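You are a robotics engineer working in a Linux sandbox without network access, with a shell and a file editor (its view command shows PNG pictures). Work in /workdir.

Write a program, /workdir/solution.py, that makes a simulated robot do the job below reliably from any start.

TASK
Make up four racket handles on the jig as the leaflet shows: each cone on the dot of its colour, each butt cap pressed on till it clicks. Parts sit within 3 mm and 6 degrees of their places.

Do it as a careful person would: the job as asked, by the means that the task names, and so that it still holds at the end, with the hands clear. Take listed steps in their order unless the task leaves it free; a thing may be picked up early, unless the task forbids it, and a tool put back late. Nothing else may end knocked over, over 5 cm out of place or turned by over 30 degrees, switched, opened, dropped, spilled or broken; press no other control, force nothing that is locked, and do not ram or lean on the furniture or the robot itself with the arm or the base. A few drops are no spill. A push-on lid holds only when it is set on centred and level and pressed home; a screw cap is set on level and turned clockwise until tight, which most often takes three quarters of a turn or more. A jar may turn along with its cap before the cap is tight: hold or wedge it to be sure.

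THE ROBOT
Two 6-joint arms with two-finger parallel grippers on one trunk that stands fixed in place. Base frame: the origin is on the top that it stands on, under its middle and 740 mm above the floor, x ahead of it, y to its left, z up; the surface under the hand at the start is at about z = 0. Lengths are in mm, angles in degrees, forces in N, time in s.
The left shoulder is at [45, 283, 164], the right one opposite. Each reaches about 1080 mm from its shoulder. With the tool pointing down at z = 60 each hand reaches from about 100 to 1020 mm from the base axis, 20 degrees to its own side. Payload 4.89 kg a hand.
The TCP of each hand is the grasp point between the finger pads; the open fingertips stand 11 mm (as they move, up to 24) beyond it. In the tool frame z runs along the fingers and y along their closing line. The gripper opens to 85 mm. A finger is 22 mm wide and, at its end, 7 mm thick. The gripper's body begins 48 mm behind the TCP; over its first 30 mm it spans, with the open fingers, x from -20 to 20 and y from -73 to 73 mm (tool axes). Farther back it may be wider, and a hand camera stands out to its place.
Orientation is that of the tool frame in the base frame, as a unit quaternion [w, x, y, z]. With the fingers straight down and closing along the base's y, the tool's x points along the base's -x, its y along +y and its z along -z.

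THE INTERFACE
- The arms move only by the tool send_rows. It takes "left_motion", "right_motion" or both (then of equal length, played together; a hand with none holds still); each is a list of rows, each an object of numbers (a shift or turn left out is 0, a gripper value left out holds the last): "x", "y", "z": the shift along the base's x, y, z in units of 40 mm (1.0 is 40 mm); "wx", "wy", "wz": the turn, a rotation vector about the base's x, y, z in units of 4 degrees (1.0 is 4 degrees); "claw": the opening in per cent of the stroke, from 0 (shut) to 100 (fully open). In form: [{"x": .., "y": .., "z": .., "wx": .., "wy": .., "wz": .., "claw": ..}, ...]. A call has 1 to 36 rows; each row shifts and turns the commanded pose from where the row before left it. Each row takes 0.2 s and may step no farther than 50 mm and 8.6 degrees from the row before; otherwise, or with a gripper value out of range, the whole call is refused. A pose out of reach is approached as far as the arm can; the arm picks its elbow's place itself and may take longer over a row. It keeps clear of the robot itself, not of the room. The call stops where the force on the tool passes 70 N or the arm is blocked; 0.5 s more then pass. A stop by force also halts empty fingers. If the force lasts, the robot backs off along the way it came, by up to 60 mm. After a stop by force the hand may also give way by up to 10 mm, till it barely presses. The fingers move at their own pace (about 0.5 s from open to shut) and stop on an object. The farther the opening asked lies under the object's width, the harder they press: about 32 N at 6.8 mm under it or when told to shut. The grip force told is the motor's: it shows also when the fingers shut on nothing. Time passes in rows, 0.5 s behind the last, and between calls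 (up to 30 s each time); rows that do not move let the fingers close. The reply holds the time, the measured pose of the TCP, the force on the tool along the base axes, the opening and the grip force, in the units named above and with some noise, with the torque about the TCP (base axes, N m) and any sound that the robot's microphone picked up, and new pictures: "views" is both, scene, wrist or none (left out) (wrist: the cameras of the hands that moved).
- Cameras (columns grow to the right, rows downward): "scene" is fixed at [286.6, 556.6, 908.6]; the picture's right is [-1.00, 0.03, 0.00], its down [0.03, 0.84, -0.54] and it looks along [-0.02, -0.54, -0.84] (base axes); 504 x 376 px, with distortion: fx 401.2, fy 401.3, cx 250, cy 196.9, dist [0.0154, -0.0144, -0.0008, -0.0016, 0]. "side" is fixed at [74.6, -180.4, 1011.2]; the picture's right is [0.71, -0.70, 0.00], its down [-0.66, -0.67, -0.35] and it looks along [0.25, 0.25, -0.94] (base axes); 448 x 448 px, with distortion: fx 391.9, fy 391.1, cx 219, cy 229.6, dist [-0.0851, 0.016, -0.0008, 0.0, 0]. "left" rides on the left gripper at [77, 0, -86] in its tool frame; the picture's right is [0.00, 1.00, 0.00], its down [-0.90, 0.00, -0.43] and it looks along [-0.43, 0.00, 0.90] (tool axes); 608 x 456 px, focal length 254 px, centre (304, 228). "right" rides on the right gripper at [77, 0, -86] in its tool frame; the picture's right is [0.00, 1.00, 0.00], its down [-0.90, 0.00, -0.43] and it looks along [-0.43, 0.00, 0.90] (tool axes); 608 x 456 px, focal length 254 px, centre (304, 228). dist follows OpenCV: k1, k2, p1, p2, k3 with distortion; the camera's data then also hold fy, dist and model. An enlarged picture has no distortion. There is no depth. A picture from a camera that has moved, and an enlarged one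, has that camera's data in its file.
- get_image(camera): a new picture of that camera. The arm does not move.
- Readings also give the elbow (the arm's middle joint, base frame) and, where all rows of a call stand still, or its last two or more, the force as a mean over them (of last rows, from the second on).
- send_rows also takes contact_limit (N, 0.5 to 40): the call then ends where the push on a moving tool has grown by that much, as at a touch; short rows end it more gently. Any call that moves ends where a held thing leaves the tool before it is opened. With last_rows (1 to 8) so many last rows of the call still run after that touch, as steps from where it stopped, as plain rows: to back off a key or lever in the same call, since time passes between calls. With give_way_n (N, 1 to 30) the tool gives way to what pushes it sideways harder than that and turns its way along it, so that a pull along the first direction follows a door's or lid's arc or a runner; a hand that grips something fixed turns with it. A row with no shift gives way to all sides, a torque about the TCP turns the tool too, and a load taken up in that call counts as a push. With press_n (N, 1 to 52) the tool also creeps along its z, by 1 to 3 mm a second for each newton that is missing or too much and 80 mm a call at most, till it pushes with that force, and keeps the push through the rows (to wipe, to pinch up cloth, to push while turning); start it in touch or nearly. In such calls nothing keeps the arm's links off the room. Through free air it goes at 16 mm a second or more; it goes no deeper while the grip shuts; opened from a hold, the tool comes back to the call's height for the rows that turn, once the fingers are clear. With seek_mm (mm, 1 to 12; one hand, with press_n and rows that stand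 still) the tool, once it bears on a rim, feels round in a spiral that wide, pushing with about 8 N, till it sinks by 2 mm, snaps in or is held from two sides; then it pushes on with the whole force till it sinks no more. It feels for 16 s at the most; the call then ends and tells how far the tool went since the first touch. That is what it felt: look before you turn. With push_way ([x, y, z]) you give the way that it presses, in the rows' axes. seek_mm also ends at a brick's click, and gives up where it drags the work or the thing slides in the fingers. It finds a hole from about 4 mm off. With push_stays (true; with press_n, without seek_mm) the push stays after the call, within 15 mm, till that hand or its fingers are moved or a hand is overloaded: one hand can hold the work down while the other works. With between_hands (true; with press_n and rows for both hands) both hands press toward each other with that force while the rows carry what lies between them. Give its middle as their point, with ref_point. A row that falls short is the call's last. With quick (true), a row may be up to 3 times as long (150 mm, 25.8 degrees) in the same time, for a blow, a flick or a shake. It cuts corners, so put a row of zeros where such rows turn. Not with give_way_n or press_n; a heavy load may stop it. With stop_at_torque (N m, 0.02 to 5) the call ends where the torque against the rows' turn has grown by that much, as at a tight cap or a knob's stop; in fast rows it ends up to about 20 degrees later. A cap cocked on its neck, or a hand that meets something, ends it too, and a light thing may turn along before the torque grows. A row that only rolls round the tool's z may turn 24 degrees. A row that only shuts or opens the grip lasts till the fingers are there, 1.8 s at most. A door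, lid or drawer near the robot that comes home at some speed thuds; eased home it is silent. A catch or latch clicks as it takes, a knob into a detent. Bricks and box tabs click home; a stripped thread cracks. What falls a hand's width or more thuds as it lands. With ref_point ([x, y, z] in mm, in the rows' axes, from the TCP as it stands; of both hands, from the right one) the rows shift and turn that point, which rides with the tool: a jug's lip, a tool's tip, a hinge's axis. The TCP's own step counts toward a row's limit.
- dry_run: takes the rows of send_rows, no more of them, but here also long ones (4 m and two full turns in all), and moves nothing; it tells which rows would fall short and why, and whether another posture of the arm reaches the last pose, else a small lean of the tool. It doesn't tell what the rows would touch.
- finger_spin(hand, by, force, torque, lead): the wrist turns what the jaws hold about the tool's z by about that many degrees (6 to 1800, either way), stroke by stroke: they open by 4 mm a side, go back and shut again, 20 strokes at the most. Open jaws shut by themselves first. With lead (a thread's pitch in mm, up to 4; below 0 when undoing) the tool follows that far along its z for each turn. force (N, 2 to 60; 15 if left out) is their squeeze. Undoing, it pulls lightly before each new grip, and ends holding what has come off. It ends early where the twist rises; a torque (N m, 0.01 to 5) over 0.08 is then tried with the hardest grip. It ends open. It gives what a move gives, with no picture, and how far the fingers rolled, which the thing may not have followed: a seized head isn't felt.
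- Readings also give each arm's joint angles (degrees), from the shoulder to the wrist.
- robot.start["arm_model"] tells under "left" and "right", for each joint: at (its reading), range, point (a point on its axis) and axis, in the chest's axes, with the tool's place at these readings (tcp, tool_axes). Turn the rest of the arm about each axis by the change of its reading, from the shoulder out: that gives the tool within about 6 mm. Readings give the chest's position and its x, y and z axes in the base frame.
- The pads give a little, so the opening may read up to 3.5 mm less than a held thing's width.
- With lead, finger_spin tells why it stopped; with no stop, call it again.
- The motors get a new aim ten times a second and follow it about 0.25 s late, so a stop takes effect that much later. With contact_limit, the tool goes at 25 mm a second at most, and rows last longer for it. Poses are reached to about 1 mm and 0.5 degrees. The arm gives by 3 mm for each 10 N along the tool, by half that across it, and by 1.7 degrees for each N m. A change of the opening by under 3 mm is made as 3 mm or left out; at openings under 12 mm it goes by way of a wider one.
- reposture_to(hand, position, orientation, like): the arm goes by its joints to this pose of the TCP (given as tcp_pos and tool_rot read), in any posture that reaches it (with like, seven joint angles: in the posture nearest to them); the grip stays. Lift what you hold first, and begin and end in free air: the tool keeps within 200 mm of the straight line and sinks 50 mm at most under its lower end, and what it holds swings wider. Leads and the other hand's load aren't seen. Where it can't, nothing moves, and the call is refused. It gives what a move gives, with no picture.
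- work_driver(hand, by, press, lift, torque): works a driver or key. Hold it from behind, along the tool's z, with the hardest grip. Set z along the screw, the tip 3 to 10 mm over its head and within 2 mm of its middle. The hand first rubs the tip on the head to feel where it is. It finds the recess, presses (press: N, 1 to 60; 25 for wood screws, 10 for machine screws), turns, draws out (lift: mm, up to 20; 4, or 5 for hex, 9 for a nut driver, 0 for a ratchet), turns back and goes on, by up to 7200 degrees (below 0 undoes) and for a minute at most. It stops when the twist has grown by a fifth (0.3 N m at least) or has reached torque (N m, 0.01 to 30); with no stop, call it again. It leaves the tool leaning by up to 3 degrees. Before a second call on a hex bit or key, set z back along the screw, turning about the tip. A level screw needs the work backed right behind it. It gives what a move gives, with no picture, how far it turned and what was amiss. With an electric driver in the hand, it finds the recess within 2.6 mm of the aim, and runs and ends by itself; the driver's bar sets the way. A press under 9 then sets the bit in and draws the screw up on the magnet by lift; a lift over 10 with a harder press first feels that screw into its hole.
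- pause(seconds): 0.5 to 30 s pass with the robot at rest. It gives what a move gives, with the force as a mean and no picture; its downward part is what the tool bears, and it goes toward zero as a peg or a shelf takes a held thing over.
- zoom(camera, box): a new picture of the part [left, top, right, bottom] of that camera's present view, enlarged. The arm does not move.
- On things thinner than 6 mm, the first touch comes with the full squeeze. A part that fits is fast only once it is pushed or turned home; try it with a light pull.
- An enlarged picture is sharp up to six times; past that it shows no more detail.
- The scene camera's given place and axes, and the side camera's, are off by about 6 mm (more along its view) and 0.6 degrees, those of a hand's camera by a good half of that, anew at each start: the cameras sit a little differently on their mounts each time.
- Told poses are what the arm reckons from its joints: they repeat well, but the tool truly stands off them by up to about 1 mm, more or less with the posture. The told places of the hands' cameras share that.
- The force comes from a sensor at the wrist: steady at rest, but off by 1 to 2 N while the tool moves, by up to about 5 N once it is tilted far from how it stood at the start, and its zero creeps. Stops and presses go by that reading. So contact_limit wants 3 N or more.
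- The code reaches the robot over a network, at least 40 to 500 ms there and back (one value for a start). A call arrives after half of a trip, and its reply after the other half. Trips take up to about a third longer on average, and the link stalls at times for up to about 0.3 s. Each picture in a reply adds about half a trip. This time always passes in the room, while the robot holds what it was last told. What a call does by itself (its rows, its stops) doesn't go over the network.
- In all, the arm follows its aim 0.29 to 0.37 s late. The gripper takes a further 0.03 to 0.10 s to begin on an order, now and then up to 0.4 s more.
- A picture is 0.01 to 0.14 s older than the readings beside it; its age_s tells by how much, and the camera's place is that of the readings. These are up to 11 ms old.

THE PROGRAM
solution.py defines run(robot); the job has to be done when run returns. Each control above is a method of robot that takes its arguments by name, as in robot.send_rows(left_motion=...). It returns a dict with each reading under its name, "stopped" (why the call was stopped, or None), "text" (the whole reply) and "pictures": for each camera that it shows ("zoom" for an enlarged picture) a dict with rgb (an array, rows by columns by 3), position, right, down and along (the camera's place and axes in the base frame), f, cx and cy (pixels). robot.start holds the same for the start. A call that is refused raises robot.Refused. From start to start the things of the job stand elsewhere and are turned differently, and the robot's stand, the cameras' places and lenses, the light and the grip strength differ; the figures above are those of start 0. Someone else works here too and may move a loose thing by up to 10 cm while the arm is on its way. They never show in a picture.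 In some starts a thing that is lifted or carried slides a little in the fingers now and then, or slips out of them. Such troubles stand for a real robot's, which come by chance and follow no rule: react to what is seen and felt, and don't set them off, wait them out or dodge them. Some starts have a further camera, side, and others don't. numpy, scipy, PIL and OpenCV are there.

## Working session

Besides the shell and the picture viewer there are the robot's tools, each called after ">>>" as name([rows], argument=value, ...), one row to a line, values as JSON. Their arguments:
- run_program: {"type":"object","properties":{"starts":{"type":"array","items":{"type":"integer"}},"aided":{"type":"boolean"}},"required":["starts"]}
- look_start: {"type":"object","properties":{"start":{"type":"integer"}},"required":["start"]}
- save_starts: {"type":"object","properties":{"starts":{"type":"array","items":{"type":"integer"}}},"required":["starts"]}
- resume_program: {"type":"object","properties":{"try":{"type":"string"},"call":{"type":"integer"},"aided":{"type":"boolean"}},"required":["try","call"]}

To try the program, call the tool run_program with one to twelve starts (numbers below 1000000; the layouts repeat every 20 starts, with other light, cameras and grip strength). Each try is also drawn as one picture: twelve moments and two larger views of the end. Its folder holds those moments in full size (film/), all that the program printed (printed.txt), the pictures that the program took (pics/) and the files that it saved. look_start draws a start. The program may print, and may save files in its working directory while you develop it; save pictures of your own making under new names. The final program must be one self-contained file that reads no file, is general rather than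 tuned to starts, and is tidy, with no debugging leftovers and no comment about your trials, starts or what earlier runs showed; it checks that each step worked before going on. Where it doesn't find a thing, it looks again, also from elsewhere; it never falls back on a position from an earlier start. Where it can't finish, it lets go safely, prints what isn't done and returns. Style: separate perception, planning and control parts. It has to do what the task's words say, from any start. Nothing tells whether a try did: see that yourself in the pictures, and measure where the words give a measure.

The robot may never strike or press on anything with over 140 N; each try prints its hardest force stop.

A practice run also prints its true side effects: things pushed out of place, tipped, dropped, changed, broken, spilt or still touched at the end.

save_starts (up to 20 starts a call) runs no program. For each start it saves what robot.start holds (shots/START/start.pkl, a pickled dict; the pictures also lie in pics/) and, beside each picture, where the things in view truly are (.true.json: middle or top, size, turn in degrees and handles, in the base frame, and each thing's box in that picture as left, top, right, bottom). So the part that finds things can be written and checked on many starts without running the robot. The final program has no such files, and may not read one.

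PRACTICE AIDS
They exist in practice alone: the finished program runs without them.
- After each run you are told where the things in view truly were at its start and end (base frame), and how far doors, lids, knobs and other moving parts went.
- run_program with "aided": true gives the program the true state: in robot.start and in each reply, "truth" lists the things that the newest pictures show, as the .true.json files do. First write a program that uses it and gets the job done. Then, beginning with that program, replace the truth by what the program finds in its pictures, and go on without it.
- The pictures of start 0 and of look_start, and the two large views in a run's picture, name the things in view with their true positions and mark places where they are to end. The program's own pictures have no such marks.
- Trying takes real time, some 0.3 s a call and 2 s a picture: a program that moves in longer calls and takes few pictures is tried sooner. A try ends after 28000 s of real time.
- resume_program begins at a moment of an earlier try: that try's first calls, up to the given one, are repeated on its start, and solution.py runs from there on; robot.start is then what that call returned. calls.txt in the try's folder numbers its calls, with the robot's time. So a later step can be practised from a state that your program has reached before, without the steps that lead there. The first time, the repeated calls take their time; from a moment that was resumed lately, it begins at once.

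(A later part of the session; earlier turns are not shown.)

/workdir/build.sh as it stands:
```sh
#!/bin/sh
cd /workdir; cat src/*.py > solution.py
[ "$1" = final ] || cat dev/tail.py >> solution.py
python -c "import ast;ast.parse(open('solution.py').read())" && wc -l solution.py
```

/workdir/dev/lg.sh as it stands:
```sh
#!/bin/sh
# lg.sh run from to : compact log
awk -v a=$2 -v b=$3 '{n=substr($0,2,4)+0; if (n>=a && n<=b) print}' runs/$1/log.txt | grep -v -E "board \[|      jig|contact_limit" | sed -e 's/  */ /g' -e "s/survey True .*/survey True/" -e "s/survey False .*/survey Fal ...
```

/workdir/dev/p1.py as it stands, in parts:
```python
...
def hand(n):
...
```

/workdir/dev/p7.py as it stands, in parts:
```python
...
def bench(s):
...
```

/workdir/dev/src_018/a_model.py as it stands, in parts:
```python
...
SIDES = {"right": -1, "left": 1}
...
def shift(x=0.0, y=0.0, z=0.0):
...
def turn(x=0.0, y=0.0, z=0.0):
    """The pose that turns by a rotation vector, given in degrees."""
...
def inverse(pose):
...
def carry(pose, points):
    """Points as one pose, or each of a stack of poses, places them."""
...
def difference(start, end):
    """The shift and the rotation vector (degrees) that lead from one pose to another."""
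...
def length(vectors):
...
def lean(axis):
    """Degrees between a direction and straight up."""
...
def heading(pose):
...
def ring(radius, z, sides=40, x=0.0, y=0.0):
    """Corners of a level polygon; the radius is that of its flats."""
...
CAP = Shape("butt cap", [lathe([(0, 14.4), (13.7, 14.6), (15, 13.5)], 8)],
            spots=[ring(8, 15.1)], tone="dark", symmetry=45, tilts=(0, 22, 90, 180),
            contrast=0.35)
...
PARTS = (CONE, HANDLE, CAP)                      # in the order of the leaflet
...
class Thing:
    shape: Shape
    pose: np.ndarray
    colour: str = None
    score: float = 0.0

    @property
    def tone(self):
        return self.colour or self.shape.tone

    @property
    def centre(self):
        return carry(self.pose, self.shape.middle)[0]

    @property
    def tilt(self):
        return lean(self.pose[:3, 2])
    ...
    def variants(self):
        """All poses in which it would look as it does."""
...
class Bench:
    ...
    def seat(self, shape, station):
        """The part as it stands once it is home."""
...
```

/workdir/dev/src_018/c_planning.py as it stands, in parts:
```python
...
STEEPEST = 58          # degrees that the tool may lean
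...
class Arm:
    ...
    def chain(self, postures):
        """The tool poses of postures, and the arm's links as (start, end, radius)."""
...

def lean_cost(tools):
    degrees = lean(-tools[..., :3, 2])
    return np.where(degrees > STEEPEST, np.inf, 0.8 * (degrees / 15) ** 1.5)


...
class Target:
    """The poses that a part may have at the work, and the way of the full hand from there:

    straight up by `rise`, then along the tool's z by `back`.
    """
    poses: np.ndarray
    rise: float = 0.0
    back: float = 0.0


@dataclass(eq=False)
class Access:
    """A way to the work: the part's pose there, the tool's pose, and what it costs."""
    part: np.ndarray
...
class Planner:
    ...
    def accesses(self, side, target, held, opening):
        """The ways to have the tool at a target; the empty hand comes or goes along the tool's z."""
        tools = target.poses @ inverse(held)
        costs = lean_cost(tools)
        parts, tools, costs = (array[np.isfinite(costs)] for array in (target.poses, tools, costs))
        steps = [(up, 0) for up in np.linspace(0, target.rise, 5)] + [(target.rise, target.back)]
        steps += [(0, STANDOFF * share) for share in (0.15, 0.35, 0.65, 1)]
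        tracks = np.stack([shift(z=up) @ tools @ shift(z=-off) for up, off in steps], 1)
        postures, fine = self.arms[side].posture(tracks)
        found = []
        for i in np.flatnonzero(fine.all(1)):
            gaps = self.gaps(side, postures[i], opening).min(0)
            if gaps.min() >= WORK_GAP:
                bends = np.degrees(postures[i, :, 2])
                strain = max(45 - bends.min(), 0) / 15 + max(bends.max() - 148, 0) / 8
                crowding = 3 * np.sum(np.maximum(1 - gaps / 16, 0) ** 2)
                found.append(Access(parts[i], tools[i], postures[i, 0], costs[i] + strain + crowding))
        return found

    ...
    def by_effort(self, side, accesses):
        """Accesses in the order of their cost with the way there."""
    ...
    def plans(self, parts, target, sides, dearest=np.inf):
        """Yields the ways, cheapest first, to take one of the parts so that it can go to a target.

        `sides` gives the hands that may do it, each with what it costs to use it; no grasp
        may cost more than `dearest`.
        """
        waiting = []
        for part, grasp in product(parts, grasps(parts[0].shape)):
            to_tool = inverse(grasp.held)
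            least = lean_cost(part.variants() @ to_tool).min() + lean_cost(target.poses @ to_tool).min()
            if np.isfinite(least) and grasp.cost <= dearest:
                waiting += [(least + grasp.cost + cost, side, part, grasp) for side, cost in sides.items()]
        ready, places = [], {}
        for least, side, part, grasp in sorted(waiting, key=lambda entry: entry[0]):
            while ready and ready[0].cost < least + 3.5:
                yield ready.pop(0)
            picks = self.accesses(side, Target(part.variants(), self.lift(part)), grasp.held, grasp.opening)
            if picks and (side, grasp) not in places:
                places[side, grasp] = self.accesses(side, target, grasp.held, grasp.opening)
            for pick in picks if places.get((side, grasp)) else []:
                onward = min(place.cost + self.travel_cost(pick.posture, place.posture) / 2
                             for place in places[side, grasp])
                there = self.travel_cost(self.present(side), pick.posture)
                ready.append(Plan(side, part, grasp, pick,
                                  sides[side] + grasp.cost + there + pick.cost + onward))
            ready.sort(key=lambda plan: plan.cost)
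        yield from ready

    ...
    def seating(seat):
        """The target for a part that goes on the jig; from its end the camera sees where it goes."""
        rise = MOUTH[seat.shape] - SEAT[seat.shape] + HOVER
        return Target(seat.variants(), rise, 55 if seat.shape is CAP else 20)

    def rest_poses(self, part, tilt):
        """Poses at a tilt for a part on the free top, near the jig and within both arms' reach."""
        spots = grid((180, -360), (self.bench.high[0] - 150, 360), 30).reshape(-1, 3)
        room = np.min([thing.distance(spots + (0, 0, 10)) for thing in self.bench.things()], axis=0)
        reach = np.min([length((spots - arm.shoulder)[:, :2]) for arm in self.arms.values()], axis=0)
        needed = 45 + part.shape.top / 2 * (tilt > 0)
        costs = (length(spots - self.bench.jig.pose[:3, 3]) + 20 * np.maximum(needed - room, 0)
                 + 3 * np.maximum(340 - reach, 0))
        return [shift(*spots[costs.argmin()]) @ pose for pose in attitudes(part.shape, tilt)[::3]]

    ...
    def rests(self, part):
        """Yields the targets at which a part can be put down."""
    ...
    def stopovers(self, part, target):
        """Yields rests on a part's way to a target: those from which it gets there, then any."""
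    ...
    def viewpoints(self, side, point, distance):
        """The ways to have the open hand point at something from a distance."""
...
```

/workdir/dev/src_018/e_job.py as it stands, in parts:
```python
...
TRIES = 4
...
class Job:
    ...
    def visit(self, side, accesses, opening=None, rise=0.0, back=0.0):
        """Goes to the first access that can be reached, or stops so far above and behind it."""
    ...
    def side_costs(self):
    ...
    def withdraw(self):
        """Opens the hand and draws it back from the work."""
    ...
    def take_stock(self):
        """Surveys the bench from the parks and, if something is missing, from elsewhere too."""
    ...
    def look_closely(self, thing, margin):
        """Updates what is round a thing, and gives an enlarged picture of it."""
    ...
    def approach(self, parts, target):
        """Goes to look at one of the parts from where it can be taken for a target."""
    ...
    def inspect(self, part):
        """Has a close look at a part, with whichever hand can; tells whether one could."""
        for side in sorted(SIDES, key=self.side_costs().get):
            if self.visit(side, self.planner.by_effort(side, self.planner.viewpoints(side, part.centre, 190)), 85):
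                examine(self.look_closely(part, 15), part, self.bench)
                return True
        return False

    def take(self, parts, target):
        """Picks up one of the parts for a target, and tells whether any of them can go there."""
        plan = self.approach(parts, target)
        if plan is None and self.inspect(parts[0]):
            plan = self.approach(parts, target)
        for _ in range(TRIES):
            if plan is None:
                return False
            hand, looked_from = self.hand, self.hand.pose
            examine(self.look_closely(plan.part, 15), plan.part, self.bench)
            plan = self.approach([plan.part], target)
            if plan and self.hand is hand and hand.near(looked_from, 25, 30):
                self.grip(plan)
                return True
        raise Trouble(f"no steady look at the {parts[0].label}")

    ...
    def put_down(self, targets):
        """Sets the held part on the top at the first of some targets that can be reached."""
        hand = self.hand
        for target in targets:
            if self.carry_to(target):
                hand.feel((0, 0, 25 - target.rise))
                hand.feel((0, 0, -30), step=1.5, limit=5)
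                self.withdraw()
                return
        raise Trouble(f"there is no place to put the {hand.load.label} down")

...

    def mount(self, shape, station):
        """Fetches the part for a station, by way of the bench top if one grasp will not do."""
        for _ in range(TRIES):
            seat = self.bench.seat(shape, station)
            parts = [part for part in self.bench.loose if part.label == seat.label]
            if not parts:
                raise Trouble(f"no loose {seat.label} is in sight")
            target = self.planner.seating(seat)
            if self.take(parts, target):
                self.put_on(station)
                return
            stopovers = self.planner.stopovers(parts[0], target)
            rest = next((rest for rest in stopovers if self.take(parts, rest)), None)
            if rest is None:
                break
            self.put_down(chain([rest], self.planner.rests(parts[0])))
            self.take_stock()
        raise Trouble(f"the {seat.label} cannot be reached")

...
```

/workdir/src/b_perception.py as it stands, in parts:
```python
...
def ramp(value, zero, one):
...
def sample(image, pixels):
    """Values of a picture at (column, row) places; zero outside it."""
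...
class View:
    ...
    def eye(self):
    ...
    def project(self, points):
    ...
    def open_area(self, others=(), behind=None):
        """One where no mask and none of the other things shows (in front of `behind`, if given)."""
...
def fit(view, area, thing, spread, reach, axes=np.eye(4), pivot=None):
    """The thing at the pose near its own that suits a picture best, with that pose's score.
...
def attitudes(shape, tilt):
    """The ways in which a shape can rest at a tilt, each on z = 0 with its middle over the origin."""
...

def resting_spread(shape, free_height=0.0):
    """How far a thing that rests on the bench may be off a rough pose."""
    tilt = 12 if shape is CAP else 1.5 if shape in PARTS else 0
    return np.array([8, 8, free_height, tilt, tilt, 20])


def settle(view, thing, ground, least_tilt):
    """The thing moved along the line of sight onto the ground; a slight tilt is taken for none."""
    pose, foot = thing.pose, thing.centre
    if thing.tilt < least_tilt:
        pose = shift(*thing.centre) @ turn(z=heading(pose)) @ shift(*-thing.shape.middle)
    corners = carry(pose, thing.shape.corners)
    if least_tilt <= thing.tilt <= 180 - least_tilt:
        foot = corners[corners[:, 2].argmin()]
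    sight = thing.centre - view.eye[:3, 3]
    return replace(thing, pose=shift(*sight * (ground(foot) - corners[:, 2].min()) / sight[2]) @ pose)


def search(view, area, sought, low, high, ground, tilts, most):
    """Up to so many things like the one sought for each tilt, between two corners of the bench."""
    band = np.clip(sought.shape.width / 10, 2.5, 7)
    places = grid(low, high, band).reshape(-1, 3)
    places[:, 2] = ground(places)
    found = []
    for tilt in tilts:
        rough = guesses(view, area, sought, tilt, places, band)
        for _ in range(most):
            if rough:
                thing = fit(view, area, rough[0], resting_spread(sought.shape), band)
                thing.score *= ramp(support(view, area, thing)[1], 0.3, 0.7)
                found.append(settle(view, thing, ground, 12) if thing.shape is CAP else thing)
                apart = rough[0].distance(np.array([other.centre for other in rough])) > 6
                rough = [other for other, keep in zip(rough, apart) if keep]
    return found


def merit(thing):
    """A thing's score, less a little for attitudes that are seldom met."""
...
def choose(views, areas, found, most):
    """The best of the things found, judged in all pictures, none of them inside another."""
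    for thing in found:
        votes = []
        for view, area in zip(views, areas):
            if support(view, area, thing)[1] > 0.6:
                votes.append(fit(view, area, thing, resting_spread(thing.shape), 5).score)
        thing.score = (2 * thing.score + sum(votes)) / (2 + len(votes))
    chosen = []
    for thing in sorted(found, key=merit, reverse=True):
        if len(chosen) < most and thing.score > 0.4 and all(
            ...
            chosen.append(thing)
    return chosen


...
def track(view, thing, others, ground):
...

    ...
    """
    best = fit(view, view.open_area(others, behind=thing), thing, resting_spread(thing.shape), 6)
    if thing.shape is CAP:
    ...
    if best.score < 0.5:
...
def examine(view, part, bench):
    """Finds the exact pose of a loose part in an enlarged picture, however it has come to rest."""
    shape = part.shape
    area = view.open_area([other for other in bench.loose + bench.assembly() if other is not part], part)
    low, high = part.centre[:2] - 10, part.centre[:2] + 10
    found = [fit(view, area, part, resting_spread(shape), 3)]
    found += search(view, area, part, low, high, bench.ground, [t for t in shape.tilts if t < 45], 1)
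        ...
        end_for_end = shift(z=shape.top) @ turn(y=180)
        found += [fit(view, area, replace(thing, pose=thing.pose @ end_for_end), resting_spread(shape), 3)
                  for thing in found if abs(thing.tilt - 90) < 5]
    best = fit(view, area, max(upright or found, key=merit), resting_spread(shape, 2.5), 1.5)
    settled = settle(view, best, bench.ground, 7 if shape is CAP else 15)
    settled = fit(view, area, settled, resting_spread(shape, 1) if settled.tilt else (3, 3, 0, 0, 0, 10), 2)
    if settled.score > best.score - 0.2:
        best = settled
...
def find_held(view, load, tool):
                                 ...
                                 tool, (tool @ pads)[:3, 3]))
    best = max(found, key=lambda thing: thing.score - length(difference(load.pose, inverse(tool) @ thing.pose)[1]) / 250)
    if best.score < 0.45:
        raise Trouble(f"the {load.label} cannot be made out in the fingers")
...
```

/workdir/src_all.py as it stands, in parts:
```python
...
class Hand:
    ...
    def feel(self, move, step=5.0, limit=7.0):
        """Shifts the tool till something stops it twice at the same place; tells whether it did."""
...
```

```bash
cd /workdir && export OMP_NUM_THREADS=1 && cat dev/mc.py dev/sub.py; tail -25 v/reg_base.txt | grep -v '^01[367]' | cut -c1-1500
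```

```text
"""mc.py kind first count: displaced parts; is there a plan?"""
from p7 import *
kind={'cone':CONE,'cap':CAP,'handle':HANDLE}[sys.argv[1]]
LAY=[s for s in range(20) if s!=6]
def first(pl,part,tg):
    fails=0
    for p in pl.plans([part],tg,{s:0 for s in SIDES}):
        return p
def case(seed):
    rng=np.random.default_rng(seed)
    while True:
        s=LAY[rng.integers(len(LAY))]
        b=bench(s)
        if sum(p.shape is kind for p in b.loose)==4: break
    poses={}; pl=Planner(b,arms,lambda s:poses[s]); poses.update(pl.parks)
    st=pl.stations(); n=rng.integers(4)
    for shape in PARTS:
        for k in st[:n if shape is kind else 4]:
            lab=b.seat(shape,k).label
            b.loose.remove(next(p for p in b.loose if p.label==lab)); b.seated.add((shape,k))
        if shape is kind: break
    seat=b.seat(kind,st[n]); part=next(p for p in b.loose if p.label==seat.label)
    b.loose.remove(part); c=part.centre
    for _ in range(2000):
        a=rng.uniform(0,2*np.pi); r=rng.uniform(30,100)
        tilt={CONE:80,HANDLE:90,CAP:rng.choice([0,0,180,90])}[kind]
        at=attitudes(kind,tilt); pose=shift(c[0]+r*np.cos(a),c[1]+r*np.sin(a))@at[rng.integers(len(at))]
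        pose=shift(z=b.ground(carry(pose,kind.middle))[0])@pose
        pts=carry(pose,np.vstack([kind.corners,kind.corners*.5+kind.middle*.5]+([skin(kind)] if kind is HANDLE else [])))+(0,0,.3 + (kind is HANDLE))
        if min(t.distance(pts).min() for t in b.things())>0: break
    part.pose=pose; b.loose.append(part)
    return s,b,pl,part,seat
def solve(b,pl,part,seat):
    out=[]
    for _ in range(4):
        p=first(pl,part,pl.seating(seat))
        if p: return out+[f'seat c{p.cost:.0f} g{p.grasp.cost}']
        for tg in pl.stopovers(part,pl.seating(seat)):
            p=first(pl,part,tg); tilt=f'{lean(tg.poses[0][:3,2]):.0f}/{len(tg.poses)}'
            if p: break
        else: return out+['FAIL']
        b.loose.remove(part)
        a=pl.accesses(p.side,tg,p.grasp.held,p.grasp.opening); a.sort(key=lambda a:a.cost+pl.travel_cost(p.pick.posture,a.posture))
        part.pose=a[0].part; b.loose.append(part); out.append(f'rest{tilt} c{p.cost:.0f} g{p.grasp.cost}')
    return out+['FAIL-loop']
if __name__=='__main__':
    seeds=range(int(sys.argv[2]),int(sys.argv[2])+int(sys.argv[3])) if len(sys.argv)==4 else [int(a) for a in sys.argv[4:]]
    for seed in seeds:
        t0=time.time(); s,b,pl,part,seat=case(seed); c=part.centre; t=part.tilt
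        print(seed,'layout',s,c,round(t),solve(b,pl,part,seat),f'{time.time()-t0:.0f}s'); sys.stdout.flush()
def sub(path, pairs):
    s = open(path).read()
    for old, new in pairs:
        assert s.count(old) == 1, (s.count(old), old)
        s = s.replace(old, new)
    open(path, 'w').write(s)
018_start20 16 survey yellow cone e10.7 s1.00 t1/0; 16 survey green cone e10.6 s1.00 t1/0; 16 survey butt cap e10.2 s0.94 t0/0; 16 survey butt cap e10.1 s0.93 t0/0; 16 survey butt cap e9.9 s1.00 t174/0; 16 survey butt cap e9.9 s0.83 t0/0; 107 find_seated blue cone e1.2 s0.53 t0/0; 260 find_held green cone e3.0 s0.86 t4/6; 382 examine handle e4.5 s0.93 t90/90; 389 examine handle e5.7 s0.92 t90/90; 393 track handle e7.7 s0.87 t88/90; 394 examine TROUBLE the handle is not where it was; 408 examine handle e3.6 s0.96 t89/90; 412 track MISS handle board; 413 examine handle e5.1 s0.81 t88/90; 478 track butt cap e6.1 s0.75 t31/0; 532 find_seated handle e3.0 s0.90 t0/0; 740 track butt cap e7.8 s0.96 t139/180; 772 track butt cap e7.8 s0.83 t52/88; 777 examine butt cap e7.3 s0.77 t175/88; 782 track butt cap e4.0 s0.55 t165/88; 829 find_held butt cap e5.8 s0.72 t3/1; 837 find_held butt cap e9.6 s0.84 t1/3; 851 find_seated handle e3.1 s0.60 t0/0; 865 find_held butt cap e8.8 s0.89 t5/4; 869 find_held butt cap e4.8 s0.80 t1/2
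```

```bash
cd /workdir && export OMP_NUM_THREADS=1 && python - <<'EOF'
import sys
sys.path.insert(0,'dev'); from sub import sub
sub('src/a_model.py',[("""    score: float = 0.0

    @property
    def tone""","""    score: float = 0.0
    examined: bool = False   # whether it has been seen from close by

    @property
    def tone""")])
sub('src/b_perception.py',[
('''def resting_spread(shape, free_height=0.0):
    """How far a thing that rests on the bench may be off a rough pose."""
    tilt = 12 if shape is CAP else 1.5 if shape in PARTS else 0
    return np.array([8, 8, free_height, tilt, tilt, 20])
''','''def label_mismatch(view, area, cap):
    """From 0 to 1, how far the label is missing from a cap's top, or shows in its mouth."""
    sight = view.eye[:3, 3] - cap.centre
    facing = sight @ cap.pose[:3, 2] / length(sight)
    middle, rim = (view.project(carry(cap.pose, np.vstack([ring(r, CAP.top * (facing > 0), 16) for r in radii])))
                   for radii in ((2, 4, 5.5), (10, 11, 12.5)))
    ratio = np.median(sample(view.light, middle)) / (np.percentile(sample(view.light, rim), 70) + 0.01)
    return abs(ramp(ratio, 1.35, 1.85) - (facing > 0)) * ramp(abs(facing), 0.15, 0.3) * sample(area, middle).mean()


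def fit_resting(view, area, thing, reach, free_height=0.0, free_tilt=True):
    """The fit of a thing that rests on the bench."""
    tilt = free_tilt * (12 if thing.shape is CAP else 1.5 if thing.shape in PARTS else 0)
    fitted = fit(view, area, thing, (8, 8, free_height, tilt, tilt, 20), reach)
    if thing.shape is CAP:
        fitted.score *= 1 - 0.45 * label_mismatch(view, area, fitted)
    return fitted
'''),
('''    pose, foot = thing.pose, thing.centre
    if thing.tilt < least_tilt:
        pose = shift(*thing.centre) @ turn(z=heading(pose)) @ shift(*-thing.shape.middle)
    corners = carry(pose, thing.shape.corners)
    if least_tilt <= thing.tilt <= 180 - least_tilt:
        foot = corners[corners[:, 2].argmin()]
''','''    pose, level = thing.pose, abs(thing.tilt - 90) > 90 - least_tilt
    if level:
        pose = (shift(*thing.centre) @ turn(z=heading(pose)) @ turn(x=180 * (thing.tilt > 90))
                @ shift(*-thing.shape.middle))
    corners = carry(pose, thing.shape.corners)
    foot = thing.centre if level else corners[corners[:, 2].argmin()]
'''),
("thing = fit(view, area, rough[0], resting_spread(sought.shape), band)","thing = fit_resting(view, area, rough[0], band)"),
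("votes.append(fit(view, area, thing, resting_spread(thing.shape), 5).score)","votes.append(fit_resting(view, area, thing, 5).score)"),
("best = fit(view, view.open_area(others, behind=thing), thing, resting_spread(thing.shape), 6)","best = fit_resting(view, view.open_area(others, behind=thing), thing, 6)"),
("found = [fit(view, area, part, resting_spread(shape), 3)]","found = [fit_resting(view, area, part, 3)]"),
("found += [fit(view, area, replace(thing, pose=thing.pose @ end_for_end), resting_spread(shape), 3)","found += [fit_resting(view, area, replace(thing, pose=thing.pose @ end_for_end), 3)"),
('''    best = fit(view, area, max(upright or found, key=merit), resting_spread(shape, 2.5), 1.5)
    settled = settle(view, best, bench.ground, 7 if shape is CAP else 15)
    settled = fit(view, area, settled, resting_spread(shape, 1) if settled.tilt else (3, 3, 0, 0, 0, 10), 2)
''','''    best = max(upright or found, key=lambda thing: merit(thing) + 0.03 * thing.pose[:3, 2] @ part.pose[:3, 2])
    best = fit_resting(view, area, best, 1.5, free_height=2.5)
    settled = settle(view, best, bench.ground, 7 if shape is CAP else 15)
    tilted = 1 < settled.tilt < 179
    settled = fit_resting(view, area, settled, 2, free_height=tilted, free_tilt=tilted)
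'''),
('''    shape = part.shape
    area = view.open_area([other''','''    shape, part.examined = part.shape, True
    area = view.open_area([other'''),
('''    best = max(found, key=lambda thing: thing.score - length(difference(load.pose, inverse(tool) @ thing.pose)[1]) / 250)
''','''    best = max(found, key=lambda thing: thing.score - length(difference(tool @ load.pose, thing.pose)[1]) / 250)
'''),
])
sub('src/c_planning.py',[
('''def lean_cost(tools):
    degrees = lean(-tools[..., :3, 2])
    return np.where(degrees > STEEPEST, np.inf, 0.8 * (degrees / 15) ** 1.5)
''','''def lean_cost(tools, steepest=STEEPEST):
    degrees = lean(-tools[..., :3, 2])
    return np.where(degrees > steepest, np.inf, 0.8 * (degrees / 15) ** 1.5)
'''),
('''    back: float = 0.0


@dataclass(eq=False)
class Access''','''    back: float = 0.0
    steepest: float = STEEPEST


@dataclass(eq=False)
class Access'''),
("        costs = lean_cost(tools)\n","        costs = lean_cost(tools, target.steepest)\n"),
("            least = lean_cost(part.variants() @ to_tool).min() + lean_cost(target.poses @ to_tool).min()\n",
 "            least = (lean_cost(part.variants() @ to_tool).min()\n                     + lean_cost(target.poses @ to_tool, target.steepest).min())\n"),
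("        return Target(seat.variants(), rise, 55 if seat.shape is CAP else 20)\n",
 "        if seat.shape is CAP:\n            return Target(seat.variants(), rise, back=55, steepest=36)\n        return Target(seat.variants(), rise, back=20)\n"),
("        return [shift(*spots[costs.argmin()]) @ pose for pose in attitudes(part.shape, tilt)[::3]]",
 "        return [shift(*spots[costs.argmin()]) @ pose for pose in attitudes(part.shape, tilt)[::3]]"),
])
sub('src/e_job.py',[
('''        """Has a close look at a part, with whichever hand can; tells whether one could."""
        for side in sorted(SIDES, key=self.side_costs().get):
            if self.visit(side, self.planner.by_effort(side, self.planner.viewpoints(side, part.centre, 190)), 85):
                examine(self.look_closely(part, 15), part, self.bench)
                return True
        return False
''','''        """Has a close look at a part, with whichever hand can."""
        part.examined = True
        for side in sorted(SIDES, key=self.side_costs().get):
            places = self.planner.viewpoints(side, part.centre, 190)
            if self.visit(side, self.planner.by_effort(side, places), 85):
                examine(self.look_closely(part, 15), part, self.bench)
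                return
'''),
('''        if plan is None and self.inspect(parts[0]):
            plan = self.approach(parts, target)
''',''),
('''                hand.feel((0, 0, -30), step=1.5, limit=5)
                self.withdraw()
''','''                hand.feel((0, 0, -30), step=1.5, limit=5)
                self.bench.loose.append(replace(hand.held, examined=False))
                self.withdraw()
'''),
('''    def mount(self, shape, station):
        """Fetches the part for a station, by way of the bench top if one grasp will not do."""
        for _ in range(TRIES):
''','''    def move_aside(self, part, target):
        """Sets a part down anew on its way to a target, and tells whether it could be taken."""
        for rest in self.planner.stopovers(part, target):
            if self.take([part], rest):
                self.put_down(chain([rest], self.planner.rests(part)))
                return True
        return False

    def mount(self, shape, station):
        """Fetches the part for a station, by way of the bench top if one grasp will not do."""
        for _ in range(3 * TRIES):
'''),
('''            stopovers = self.planner.stopovers(parts[0], target)
            rest = next((rest for rest in stopovers if self.take(parts, rest)), None)
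            if rest is None:
                break
            self.put_down(chain([rest], self.planner.rests(parts[0])))
            self.take_stock()
''','''            unseen = [part for part in parts if not part.examined]
            if unseen:
                self.inspect(unseen[0])
            elif not any(self.move_aside(part, target) for part in sorted(parts, key=lambda part: part.tilt)):
                break
'''),
])
EOF
grep -n resting_spread src/*.py dev/*.py; tail -3 v/reg_base.txt | cut -c1-200; ps aux | grep reg.py | head
```

```text
dev/p1.py:19:    j=fit(w,w.open_area([f]),Thing(JIG,shift(262,72)@turn(z=-88)),resting_spread(JIG),6); print('jig',j.pose[:3,3],heading(j.pose),j.score)
dev/r10.py:7:        old=replace(th); area=view.open_area(others,behind=th); f=fit(view,area,th,resting_spread(th.shape),6)
dev/r7.py:6:        area=view.open_area(others,behind=th); f=fit(view,area,th,resting_spread(th.shape),6)
dev/r7.py:7:        real=Thing(HANDLE,shift(217,293,8)@turn(z=15)); r=fit(view,view.open_area(others,behind=real),real,resting_spread(HANDLE),6)
dev/r9.py:23:        area=view.open_area(others,behind=th); f=fit(view,area,th,resting_spread(th.shape),4)
dev/r9.py:27:            area=view.open_area(others+[f]); g=fit(view,area,g,resting_spread(HANDLE),4)
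017_start38 16 survey yellow cone e9.4 s1.00 t0/0; 16 survey butt cap e9.3 s0.82 t0/0; 58 survey butt cap e9.3 s0.95 t0/0; 64 track butt cap e9.6 s1.00 t0/0; 86 track butt cap e11.0 s0.85 t0/0; 131 tr
017_start39 105 find_seated blue cone e1.5 s0.51 t0/0
018_start20 16 survey yellow cone e10.7 s1.00 t1/0; 16 survey green cone e10.6 s1.00 t1/0; 16 survey butt cap e10.2 s0.94 t0/0; 16 survey butt cap e10.1 s0.93 t0/0; 16 survey butt cap e9.9 s1.00 t174/
agent     6288  0.0  0.0   4320  2680 ?        S    00:56   0:00 grep reg.py
```

```bash
cd /workdir && export OMP_NUM_THREADS=1 && tail -24 v/reg_base.txt | grep -v '^01[367]' | cut -c1-300; (python dev/reg.py '01[3678]' > v/reg_new.txt 2>&1 &) ; ./build.sh && cat dev/drop.py >> solution.py
```

```text
018_start20 16 survey yellow cone e10.7 s1.00 t1/0; 16 survey green cone e10.6 s1.00 t1/0; 16 survey butt cap e10.2 s0.94 t0/0; 16 survey butt cap e10.1 s0.93 t0/0; 16 survey butt cap e9.9 s1.00 t174/0; 16 survey butt cap e9.9 s0.83 t0/0; 107 find_seated blue cone e1.2 s0.53 t0/0; 260 find_held gree
018_start30 16 survey jig e10.6 s0.97 t0/0; 16 survey yellow cone e10.9 s0.99 t0/0; 16 survey handle e12.3 s0.99 t1/0; 16 survey handle e13.9 s0.94 t1/0; 86 survey butt cap e9.6 s1.00 t0/0; 112 track butt cap e9.5 s1.00 t0/0; 141 track blue cone e6.1 s0.95 t81/80; 164 survey butt cap e9.5 s1.00 t0/0
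018_start35 113 find_seated blue cone e1.9 s0.49 t0/0; 191 track butt cap e9.1 s0.66 t52/0; 357 examine handle e4.0 s0.90 t90/90; 506 survey butt cap e9.4 s0.72 t169/88; 511 track butt cap e2.9 s0.49 t153/88; 572 track butt cap e0.7 s0.47 t89/88; 614 find_held butt cap e14.0 s0.85 t2/1; 669 track bu
018_start39 159 find_seated yellow cone e1.9 s0.55 t0/0; 200 track butt cap e6.2 s0.74 t23/21; 200 track MISS butt cap; 200 track butt cap e9.9 s0.52 t32/22; 223 survey red cone e324.3 s0.81 t80/80; 223 survey green cone e19.1 s0.99 t80/80; 227 track red cone e325.0 s0.54 t79/80; 228 examine TROUBLE
('examine', 'butt cap') 216 err [1.2 2.6 7.3] score [0.6  0.74 0.91]
('examine', 'cone') 131 err [1.1 2.2 4.6] score [0.89 0.96 1.  ]
('examine', 'handle') 120 err [ 1.   2.8 77.3] score [0.59 0.72 0.94]
('find_held', 'butt cap') 101 err [ 1.3  3.1 14. ] score [0.71 0.75 0.9 ]
('find_held', 'cone') 105 err [1.5 2.7 9.8] score [0.73 0.89 1.  ]
('find_held', 'handle') 98 err [1.2 2.2 7.2] score [0.75 0.88 0.97]
('find_seated', 'butt cap') 178 err [1.  1.7 1.9] score [0.86 0.94 0.99]
('find_seated', 'cone') 93 err [1.8 2.6 3.3] score [0.49 0.52 0.61]
('find_seated', 'handle') 194 err [0.9 1.8 3.1] score [0.6  0.93 1.  ]
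('survey', 'butt cap') 619 err [  2.6   9.  144.4] score [0.59 0.84 0.98]
('survey', 'cone') 251 err [  3.3  19.3 353.8] score [0.67 0.96 1.  ]
('survey', 'handle') 397 err [ 2.3  7.4 14.4] score [0.75 0.85 0.92]
('survey', 'jig') 168 err [ 1.2  6.9 12.4] score [0.71 0.73 0.87]
('track', 'butt cap') 712 err [ 1.2  5.3 85.8] score [0.46 0.68 0.94]
('track', 'cone') 289 err [  1.2   2.4 325. ] score [0.54 0.92 1.  ]
('track', 'cone board') 259 err [1.5 3.5 5.5] score [0.55 0.77 0.89]
('track', 'handle') 289 err [ 1.2  3.4 77. ] score [0.5  0.68 0.92]
('track', 'handle board') 132 err [1.2 3.  3.6] score [0.64 0.85 1.  ]
('track', 'jig') 754 err [0.9 2.1 6.4] score [0.76 0.89 0.99]
1969 solution.py
```

>>> run_program(starts=[20,30,35,39], aided=true)

```text
start 20: the program ran to its end; ended at 2425 s after 1123 calls; force stops 0; side effects: none; picture: runs/019_start20/film.png
truly, at the start (base frame, mm): handle jig middle [260.0, 75.0, 61.0], turned -90.0 degrees; handle cone middle [416.0, -161.0, 33.0], turned 6.0 degrees; wooden handle middle [290.0, 381.0, 83.0], turned 90.0 degrees; handle cone middle [309.0, -238.0, 33.0], turned 64.0 degrees; wooden handle middle [290.0, 309.0, 83.0], turned 90.0 degrees; handle cone middle [337.0, -106.0, 25.0], turned -144.0 degrees; wooden handle middle [370.0, 381.0, 83.0], turned 90.0 degrees; handle cone middle [336.0, -162.0, 33.0], turned 124.0 degrees; wooden handle middle [370.0, 309.0, 83.0], turned 90.0 degrees; butt cap middle [246.0, -143.0, 16.0], turned -72.0 degrees; butt cap middle [244.0, -264.0, 16.0], turned -162.0 degrees; butt cap middle [414.0, -211.0, 16.0], turned -2.0 degrees; butt cap middle [402.0, -261.0, 16.0], turned 74.0 degrees; handle leaflet middle [607.0, 71.0, 133.0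], turned -89.0 degrees; red t-shirt middle [367.0, -494.0, 32.0], its own corners (two of the hem, then the upper outer ends) [[446.0, -490.0, 1.0], [374.0, -498.0, 1.0], [318.0, -396.0, 1.0], [422.0, -571.0, 1.0]], the middle of its top edge [283.0, -472.0, 5.0], 21% lying open; handle board middle [330.0, 345.0, 22.0], turned -90.0 degrees
truly, at the end (base frame, mm): handle jig middle [260.0, 75.0, 61.0], turned -90.0 degrees; handle cone middle [260.0, 180.0, 51.0], turned 165.0 degrees; wooden handle middle [260.0, -30.0, 139.0], turned -135.0 degrees; handle cone middle [260.0, 110.0, 51.0], turned 59.0 degrees; wooden handle middle [260.0, 40.0, 139.0], turned 90.0 degrees; handle cone middle [260.0, 40.0, 51.0], turned -136.0 degrees; wooden handle middle [260.0, 180.0, 139.0], turned 90.0 degrees; handle cone middle [260.0, -30.0, 51.0], turned 162.0 degrees; wooden handle middle [260.0, 110.0, 139.0], turned 46.0 degrees; butt cap middle [260.0, 40.0, 211.0], turned -90.0 degrees; butt cap middle [260.0, 180.0, 212.0], turned 135.0 degrees; butt cap middle [361.0, 151.0, 15.0], turned -62.0 degrees; butt cap middle [260.0, -30.0, 211.0], turned 90.0 degrees
Trouble: the blue cone has slipped out of the fingers
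Trouble: the red cone cannot be made out in the fingers
Trouble: the green cone has slipped out of the fingers
Trouble: the handle has slipped out of the fingers
Trouble: the handle has slipped out of the fingers
Trouble: the butt cap has slipped out of the fingers
Trouble: the butt cap has slipped out of the fingers
Trouble: the butt cap cannot be reached
Trouble: the butt cap cannot be reached
Trouble: the butt cap cannot be reached
Not done: station 3 has no butt cap

start 30: the program ran to its end; ended at 2134 s after 1081 calls; force stops 0; side effects: none; picture: runs/019_start30/film.png
truly, at the start (base frame, mm): handle jig middle [282.0, 54.0, 61.0], turned -123.0 degrees; handle cone middle [454.0, -175.0, 33.0], turned 133.0 degrees; wooden handle middle [344.0, 375.0, 83.0], turned 93.0 degrees; handle cone middle [372.0, -201.0, 33.0], turned -7.0 degrees; wooden handle middle [347.0, 303.0, 83.0], turned 44.0 degrees; handle cone middle [483.0, -245.0, 33.0], turned -152.0 degrees; wooden handle middle [424.0, 379.0, 83.0], turned 91.0 degrees; handle cone middle [408.0, -159.0, 33.0], turned 90.0 degrees; wooden handle middle [427.0, 307.0, 83.0], turned 87.0 degrees; butt cap middle [311.0, -134.0, 16.0], turned -162.0 degrees; butt cap middle [325.0, -281.0, 12.0], turned 85.0 degrees; butt cap middle [362.0, -121.0, 16.0], turned 170.0 degrees; butt cap middle [417.0, -114.0, 13.0], turned -92.0 degrees; handle leaflet middle [649.0, 87.0, 133.0], turned -91.0 degrees; cone board middle [400.0, -195.0, 17.0], turned -90.0 degrees; handle board middle [386.0, 341.0, 22.0], turned -87.0 degrees
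truly, at the end (base frame, mm): handle jig middle [282.0, 54.0, 61.0], turned -123.0 degrees; handle cone middle [340.0, 141.0, 51.0], turned 43.0 degrees; wooden handle middle [263.0, 24.0, 139.0], turned 12.0 degrees; handle cone middle [301.0, 83.0, 51.0], turned 26.0 degrees; wooden handle middle [301.0, 83.0, 139.0], turned 56.0 degrees; handle cone middle [263.0, 25.0, 51.0], turned -138.0 degrees; wooden handle middle [224.0, -34.0, 139.0], turned 147.0 degrees; handle cone middle [225.0, -34.0, 51.0], turned 117.0 degrees; wooden handle middle [340.0, 142.0, 139.0], turned 102.0 degrees; butt cap middle [263.0, 24.0, 211.0], turned -78.0 degrees; butt cap middle [224.0, -34.0, 211.0], turned -33.0 degrees; butt cap middle [340.0, 142.0, 211.0], turned -168.0 degrees; butt cap middle [356.0, -2.0, 15.0], turned 120.0 degrees
Trouble: the blue cone has slipped out of the fingers
Trouble: the green cone has slipped out of the fingers
Trouble: the handle has slipped out of the fingers
Trouble: the handle has slipped out of the fingers
Trouble: the butt cap has slipped out of the fingers
Trouble: the butt cap has slipped out of the fingers
Trouble: the butt cap has slipped out of the fingers
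Trouble: the butt cap cannot be reached
Trouble: the butt cap cannot be reached
Not done: station 3 has no butt cap

start 35: the program ran to its end; ended at 1265 s after 631 calls; force stops 0; side effects: none; picture: runs/019_start35/film.png
truly, at the start (base frame, mm): handle jig middle [318.0, -114.0, 61.0], turned 26.0 degrees; handle cone middle [387.0, -247.0, 25.0], turned 176.0 degrees; wooden handle middle [362.0, 235.0, 83.0], turned 84.0 degrees; handle cone middle [466.0, -286.0, 33.0], turned 75.0 degrees; wooden handle middle [355.0, 163.0, 83.0], turned 84.0 degrees; handle cone middle [491.0, -345.0, 33.0], turned 87.0 degrees; wooden handle middle [442.0, 227.0, 83.0], turned 84.0 degrees; handle cone middle [406.0, -359.0, 33.0], turned -67.0 degrees; wooden handle middle [435.0, 155.0, 83.0], turned 84.0 degrees; butt cap middle [302.0, -309.0, 16.0], turned 90.0 degrees; butt cap middle [369.0, -433.0, 12.0], turned 55.0 degrees; butt cap middle [353.0, -335.0, 16.0], turned 68.0 degrees; butt cap middle [357.0, -381.0, 16.0], turned 90.0 degrees; handle leaflet middle [661.0, -106.0, 133.0], turned -90.0 degrees; red t-shirt middle [417.0, -644.0, 32.0], its own corners (two of the hem, then the upper outer ends) [[496.0, -640.0, 1.0], [424.0, -648.0, 1.0], [368.0, -546.0, 1.0], [472.0, -721.0, 1.0]], the middle of its top edge [333.0, -622.0, 5.0], 21% lying open; cone board middle [400.0, -345.0, 17.0], turned -90.0 degrees
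truly, at the end (base frame, mm): handle jig middle [318.0, -114.0, 61.0], turned 26.0 degrees; handle cone middle [223.0, -160.0, 51.0], turned -169.0 degrees; wooden handle middle [224.0, -160.0, 139.0], turned 72.0 degrees; handle cone middle [287.0, -130.0, 51.0], turned 107.0 degrees; wooden handle middle [412.0, -67.0, 139.0], turned 72.0 degrees; handle cone middle [349.0, -98.0, 51.0], turned 131.0 degrees; wooden handle middle [287.0, -130.0, 139.0], turned 72.0 degrees; handle cone middle [413.0, -67.0, 51.0], turned 123.0 degrees; wooden handle middle [349.0, -98.0, 139.0], turned -64.0 degrees; butt cap middle [352.0, -208.0, 8.0], turned -97.0 degrees; butt cap middle [224.0, -160.0, 211.0], turned 117.0 degrees; butt cap middle [349.0, -98.0, 211.0], turned 71.0 degrees; butt cap middle [312.0, -174.0, 15.0], turned -13.0 degrees
Trouble: the yellow cone has slipped out of the fingers
Trouble: the green cone has slipped out of the fingers
Trouble: the handle has slipped out of the fingers
Trouble: the handle has slipped out of the fingers
Trouble: the butt cap has slipped out of the fingers
Trouble: the butt cap has slipped out of the fingers
Trouble: the butt cap is not where it was
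Trouble: the butt cap is not where it was
Trouble: the butt cap is not where it was
Trouble: the butt cap is not where it was
Trouble: the butt cap is not where it was
Trouble: the butt cap is not where it was
Not done: station 2 has no butt cap; station 4 has no butt cap

start 39: the program ran to its end; ended at 1992 s after 762 calls; force stops 0; side effects: none; picture: runs/019_start39/film.png
truly, at the start (base frame, mm): handle jig middle [160.0, -25.0, 61.0], turned -90.0 degrees; handle cone middle [319.0, -223.0, 33.0], turned 134.0 degrees; wooden handle middle [206.0, 279.0, 83.0], turned 91.0 degrees; handle cone middle [237.0, -332.0, 33.0], turned 0.0 degrees; wooden handle middle [207.0, 207.0, 83.0], turned 91.0 degrees; handle cone middle [340.0, -284.0, 33.0], turned -173.0 degrees; wooden handle middle [286.0, 281.0, 83.0], turned 91.0 degrees; handle cone middle [271.0, -287.0, 33.0], turned 89.0 degrees; wooden handle middle [287.0, 209.0, 83.0], turned 91.0 degrees; butt cap middle [141.0, -240.0, 16.0], turned -136.0 degrees; butt cap middle [338.0, -379.0, 13.0], turned 153.0 degrees; butt cap middle [231.0, -211.0, 13.0], turned -37.0 degrees; butt cap middle [196.0, -273.0, 16.0], turned 107.0 degrees; handle leaflet middle [512.0, -60.0, 133.0], turned -93.0 degrees; red t-shirt middle [267.0, -594.0, 32.0], its own corners (two of the hem, then the upper outer ends) [[346.0, -590.0, 1.0], [274.0, -598.0, 1.0], [218.0, -496.0, 1.0], [322.0, -671.0, 1.0]], the middle of its top edge [183.0, -572.0, 5.0], 21% lying open
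truly, at the end (base frame, mm): handle jig middle [160.0, -25.0, 61.0], turned -90.0 degrees; handle cone middle [160.0, 81.0, 51.0], turned -179.0 degrees; wooden handle middle [160.0, -59.0, 139.0], turned 90.0 degrees; handle cone middle [282.0, -269.0, 33.0], turned -75.0 degrees; wooden handle middle [160.0, -130.0, 139.0], turned 90.0 degrees; handle cone middle [160.0, -60.0, 51.0], turned -147.0 degrees; wooden handle middle [233.0, 264.0, 20.0], turned 125.0 degrees; handle cone middle [161.0, -130.0, 51.0], turned 130.0 degrees; wooden handle middle [160.0, 81.0, 139.0], turned 90.0 degrees; butt cap middle [160.0, 81.0, 211.0], turned -134.0 degrees; butt cap middle [318.0, -331.0, 16.0], turned -71.0 degrees; butt cap middle [230.0, -209.0, 12.0], turned -41.0 degrees; butt cap middle [192.0, -224.0, 16.0], turned -125.0 degrees
Trouble: the red cone has slipped out of the fingers
Trouble: something is in the way of the fingers at the yellow cone
Trouble: the red cone is not where it was
Trouble: the yellow cone has slipped out of the fingers
Trouble: the fingers have missed the red cone
Trouble: the fingers have missed the red cone
Trouble: the handle has slipped out of the fingers
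Trouble: the butt cap has slipped out of the fingers
Trouble: the butt cap has slipped out of the fingers
Trouble: no steady look at the butt cap
Trouble: no steady look at the butt cap
Trouble: no steady look at the butt cap
Trouble: no steady look at the butt cap
Trouble: no steady look at the butt cap
Trouble: no steady look at the butt cap
Not done: station 3 has no cone; station 3 has no handle; station 1 has no butt cap; station 2 has no butt cap; station 3 has no butt cap
```

```bash
cd /workdir && grep -n -E "DROP|PRINT" runs/019_start20/log.txt | cut -c1-150 | tail -8; sh dev/lg.sh 019_start20 640 900 | grep -v "plan None" | head -90
```

```text
294:[517 1718s] DROP butt cap [329.9 -38.3  99.5]
296:[518 1720s] PRINT Trouble: the butt cap has slipped out of the fingers
323:[582 1882s] DROP butt cap [ 209.9 -193.4   98.5]
324:[583 1884s] PRINT Trouble: the butt cap has slipped out of the fingers
422:[815 2461s] PRINT Trouble: the butt cap cannot be reached
494:[964 2802s] PRINT Trouble: the butt cap cannot be reached
564:[1120 3156s] PRINT Trouble: the butt cap cannot be reached
565:[1123 3161s] PRINT Not done: station 3 has no butt cap
[640 2037s] plan left c5.3 g0.5 open44 lean0 pick3.9 [ 251.1 -141.4 36.8]
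[651 2061s] held butt cap [259.7 40. 283.8] h-0.3 t0.9 s0.99 ERR [ 0.7 0. -1.2] yaw -0.3 tilt 0 moved [-0.2 0.7 1.3] [-0. -0.7 0.1]
[651 2062s] seated handle [259.8 40.1 138.9] h89.6 t0.2 s1.00 ERR [-0.2 0.1 -0.1] yaw -0.4 tilt 0 off [ 0. 0.4 -0.1]
[652 2064s] lower from [260.5 40.3 222.2] t0.4
[654 2077s] lower True [260.5 39.9 203.6] F [-0.6, 0.0, 1.1]
[658 2085s] seated butt cap [260.2 39.8 211.3] h89.7 t1.1 s1.00 ERR [ 0.2 -0.2 -0.7] yaw -0.3 tilt 0 off [0.4 0.2 0.3]
[663 2090s] seated butt cap [260. 39.9 211.3] h89.7 t1.1 s1.00 ERR [-0. -0.1 -0.7] yaw -0.3 tilt 0 off [0.6 0.1 0.3]
[667 2105s] left {'press_n': 18, 'push_way': [0, 0, -1]} [260.9, 38.4, 242.5] F [0.1, 0.2, 19.0] w 0.0 []
[669 2113s] left {'press_n': 34, 'push_way': [0, 0, -1]} [261.5, 38.6, 241.2] F [-0.7, 0.7, 33.3] w 0.0 ['heard: snap']
[672 2118s] == butt cap 2
[677 2124s] examine butt cap [346. -34.4 7.5] h-162.2 t180.0 s1.00 ERR [-1. -0.4 -0.5] yaw -0.2 tilt 180
[680 2138s] plan left c14.8 g1.2 open44 lean45 pick6.8 [357.3 -30.8 27.9]
[681 2139s] track True jig [260.7 75.1 25.7] h90.0 t0.0 s1.00 ERR [ 0.7 0.1 -35.3] yaw -0.0 tilt 0 moved [ 1.3 0.4 -0. ]
[682 2140s] examine butt cap [347.2 -33.8 7.5] h-162.3 t180.0 s0.99 ERR [ 0.2 0.2 -0.5] yaw -0.3 tilt 180
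[684 2146s] plan left c14.5 g1.2 open44 lean45 pick6.8 [358.6 -30.2 27.9]
[701 2190s] examine butt cap [361.3 60.5 14.8] h-133.0 t87.6 s0.94 ERR [ 0.3 -0.5 -0.2] yaw 19.0 tilt 88
[704 2204s] plan left c2.2 g0 open44 lean2 pick1.3 [361.9 61.2 36.1]
[706 2206s] examine butt cap [360.9 61. 14.6] h-151.7 t87.8 s1.00 ERR [-0.1 -0. -0.4] yaw 0.3 tilt 88
[708 2208s] plan left c2.1 g0 open44 lean2 pick1.2 [361.6 61.3 35.9]
[725 2247s] examine butt cap [361.3 150.7 14.7] h-137.7 t87.6 s1.00 ERR [ 0.3 -0.3 -0.3] yaw 14.3 tilt 88
[728 2264s] plan left c1.9 g0 open44 lean2 pick1.5 [362. 151.3 36. ]
[730 2265s] examine butt cap [361.2 150.9 14.5] h-138.5 t87.8 s1.00 ERR [ 0.2 -0.1 -0.5] yaw 13.5 tilt 88
[732 2268s] plan left c1.9 g0 open44 lean2 pick1.5 [361.8 151.5 35.8]
[749 2307s] examine butt cap [360.8 60. 14.7] h39.2 t87.7 s1.00 ERR [-0.2 -1. -0.3] yaw 11.2 tilt 88
[752 2320s] plan left c2.1 g0 open44 lean2 pick1.3 [361.5 60.6 36. ]
[754 2322s] examine butt cap [360.8 60.2 14.6] h-146.9 t87.8 s1.00 ERR [-0.2 -0.8 -0.4] yaw 5.1 tilt 88
[756 2324s] plan left c2.1 g0 open44 lean2 pick1.2 [361.5 60.7 35.9]
[772 2361s] examine butt cap [360.9 150.5 14.7] h35.5 t87.6 s1.00 ERR [-0.1 -0.5 -0.3] yaw 7.5 tilt 88
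[775 2373s] plan left c1.9 g0 open44 lean2 pick1.4 [361.6 151.1 36. ]
[777 2375s] examine butt cap [361. 150.7 14.4] h-148.6 t87.8 s1.00 ERR [ 0. -0.3 -0.6] yaw 3.4 tilt 88
[779 2377s] plan left c1.8 g0 open44 lean2 pick1.5 [361.7 151.1 35.7]
[796 2413s] examine butt cap [362.2 60.3 14.7] h-154.7 t87.6 s1.00 ERR [ 0.2 -0.7 -0.3] yaw -2.7 tilt 88
[799 2425s] plan left c2.1 g0 open44 lean2 pick1.3 [363. 60.7 36. ]
[801 2427s] examine butt cap [362.1 60.5 14.5] h-146.0 t87.8 s1.00 ERR [ 0.1 -0.5 -0.5] yaw 6.0 tilt 88
[803 2429s] plan left c2.1 g0 open44 lean2 pick1.3 [362.8 60.9 35.8]
[815 2461s] PRINT Trouble: the butt cap cannot be reached
[826 2484s] survey True
[826 2484s] butt cap [364.7 152.1 12.9] h-149.6 t153.7 s0.99 ERR [ 4.7 1.1 -2.1] yaw 2.4 tilt 88
[826 2484s] == butt cap 2
[829 2496s] track True jig [260.4 76.5 25.7] h89.9 t0.0 s0.99 ERR [ 0.4 1.5 -35.3] yaw -0.1 tilt 0 moved [ 1.2 2.3 -0. ]
[829 2496s] track True butt cap [361. 152. 15.9] h-152.3 t120.7 s0.98 ERR [1. 1. 0.9] yaw -0.3 tilt 88 moved [-3.7 -0.2 3. ]
[830 2497s] examine butt cap [361.2 151.8 16.6] h-159.5 t117.2 s0.85 ERR [1.2 0.8 1.6] yaw -7.5 tilt 88
[834 2508s] plan right c5.1 g0 open44 lean7 pick1.5 [360.9 154.3 37.8]
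[836 2509s] examine butt cap [360.8 152.2 14.4] h-148.6 t87.9 s1.00 ERR [ 0.8 1.2 -0.6] yaw 3.4 tilt 88
[838 2512s] plan right c2.1 g0 open44 lean2 pick1.3 [361.4 152.6 35.7]
[853 2547s] track True jig [261.2 76.4 25.7] h89.8 t0.0 s1.00 ERR [ 1.2 1.4 -35.3] yaw -0.2 tilt 0 moved [ 0.8 -0.1 -0. ]
[854 2548s] examine butt cap [361.5 61.8 14.7] h48.2 t87.7 s1.00 ERR [ 0.5 0.8 -0.3] yaw 20.2 tilt 88
[857 2559s] plan right c1.8 g0 open44 lean2 pick1.3 [362.1 62.5 36. ]
[859 2561s] examine butt cap [361. 62.2 14.3] h-142.2 t87.9 s1.00 ERR [-0. 1.2 -0.7] yaw 9.8 tilt 88
[861 2563s] plan right c1.7 g0 open44 lean2 pick1.3 [361.6 62.6 35.6]
[877 2601s] examine butt cap [360.6 151.7 14.6] h-142.0 t87.9 s0.99 ERR [ 0.6 1.7 -0.4] yaw 10.0 tilt 88
[880 2611s] plan right c2.1 g0 open44 lean2 pick1.2 [361.2 152.1 35.9]
[882 2613s] examine butt cap [360.3 151.7 14.5] h-147.8 t87.9 s0.99 ERR [ 0.3 1.7 -0.5] yaw 4.2 tilt 88
[884 2615s] plan right c2.0 g0 open44 lean2 pick1.3 [361. 152.1 35.8]
[900 2652s] examine butt cap [359.9 60.2 14.7] h31.9 t87.5 s1.00 ERR [ 0.9 1.2 -0.3] yaw 3.9 tilt 88
```

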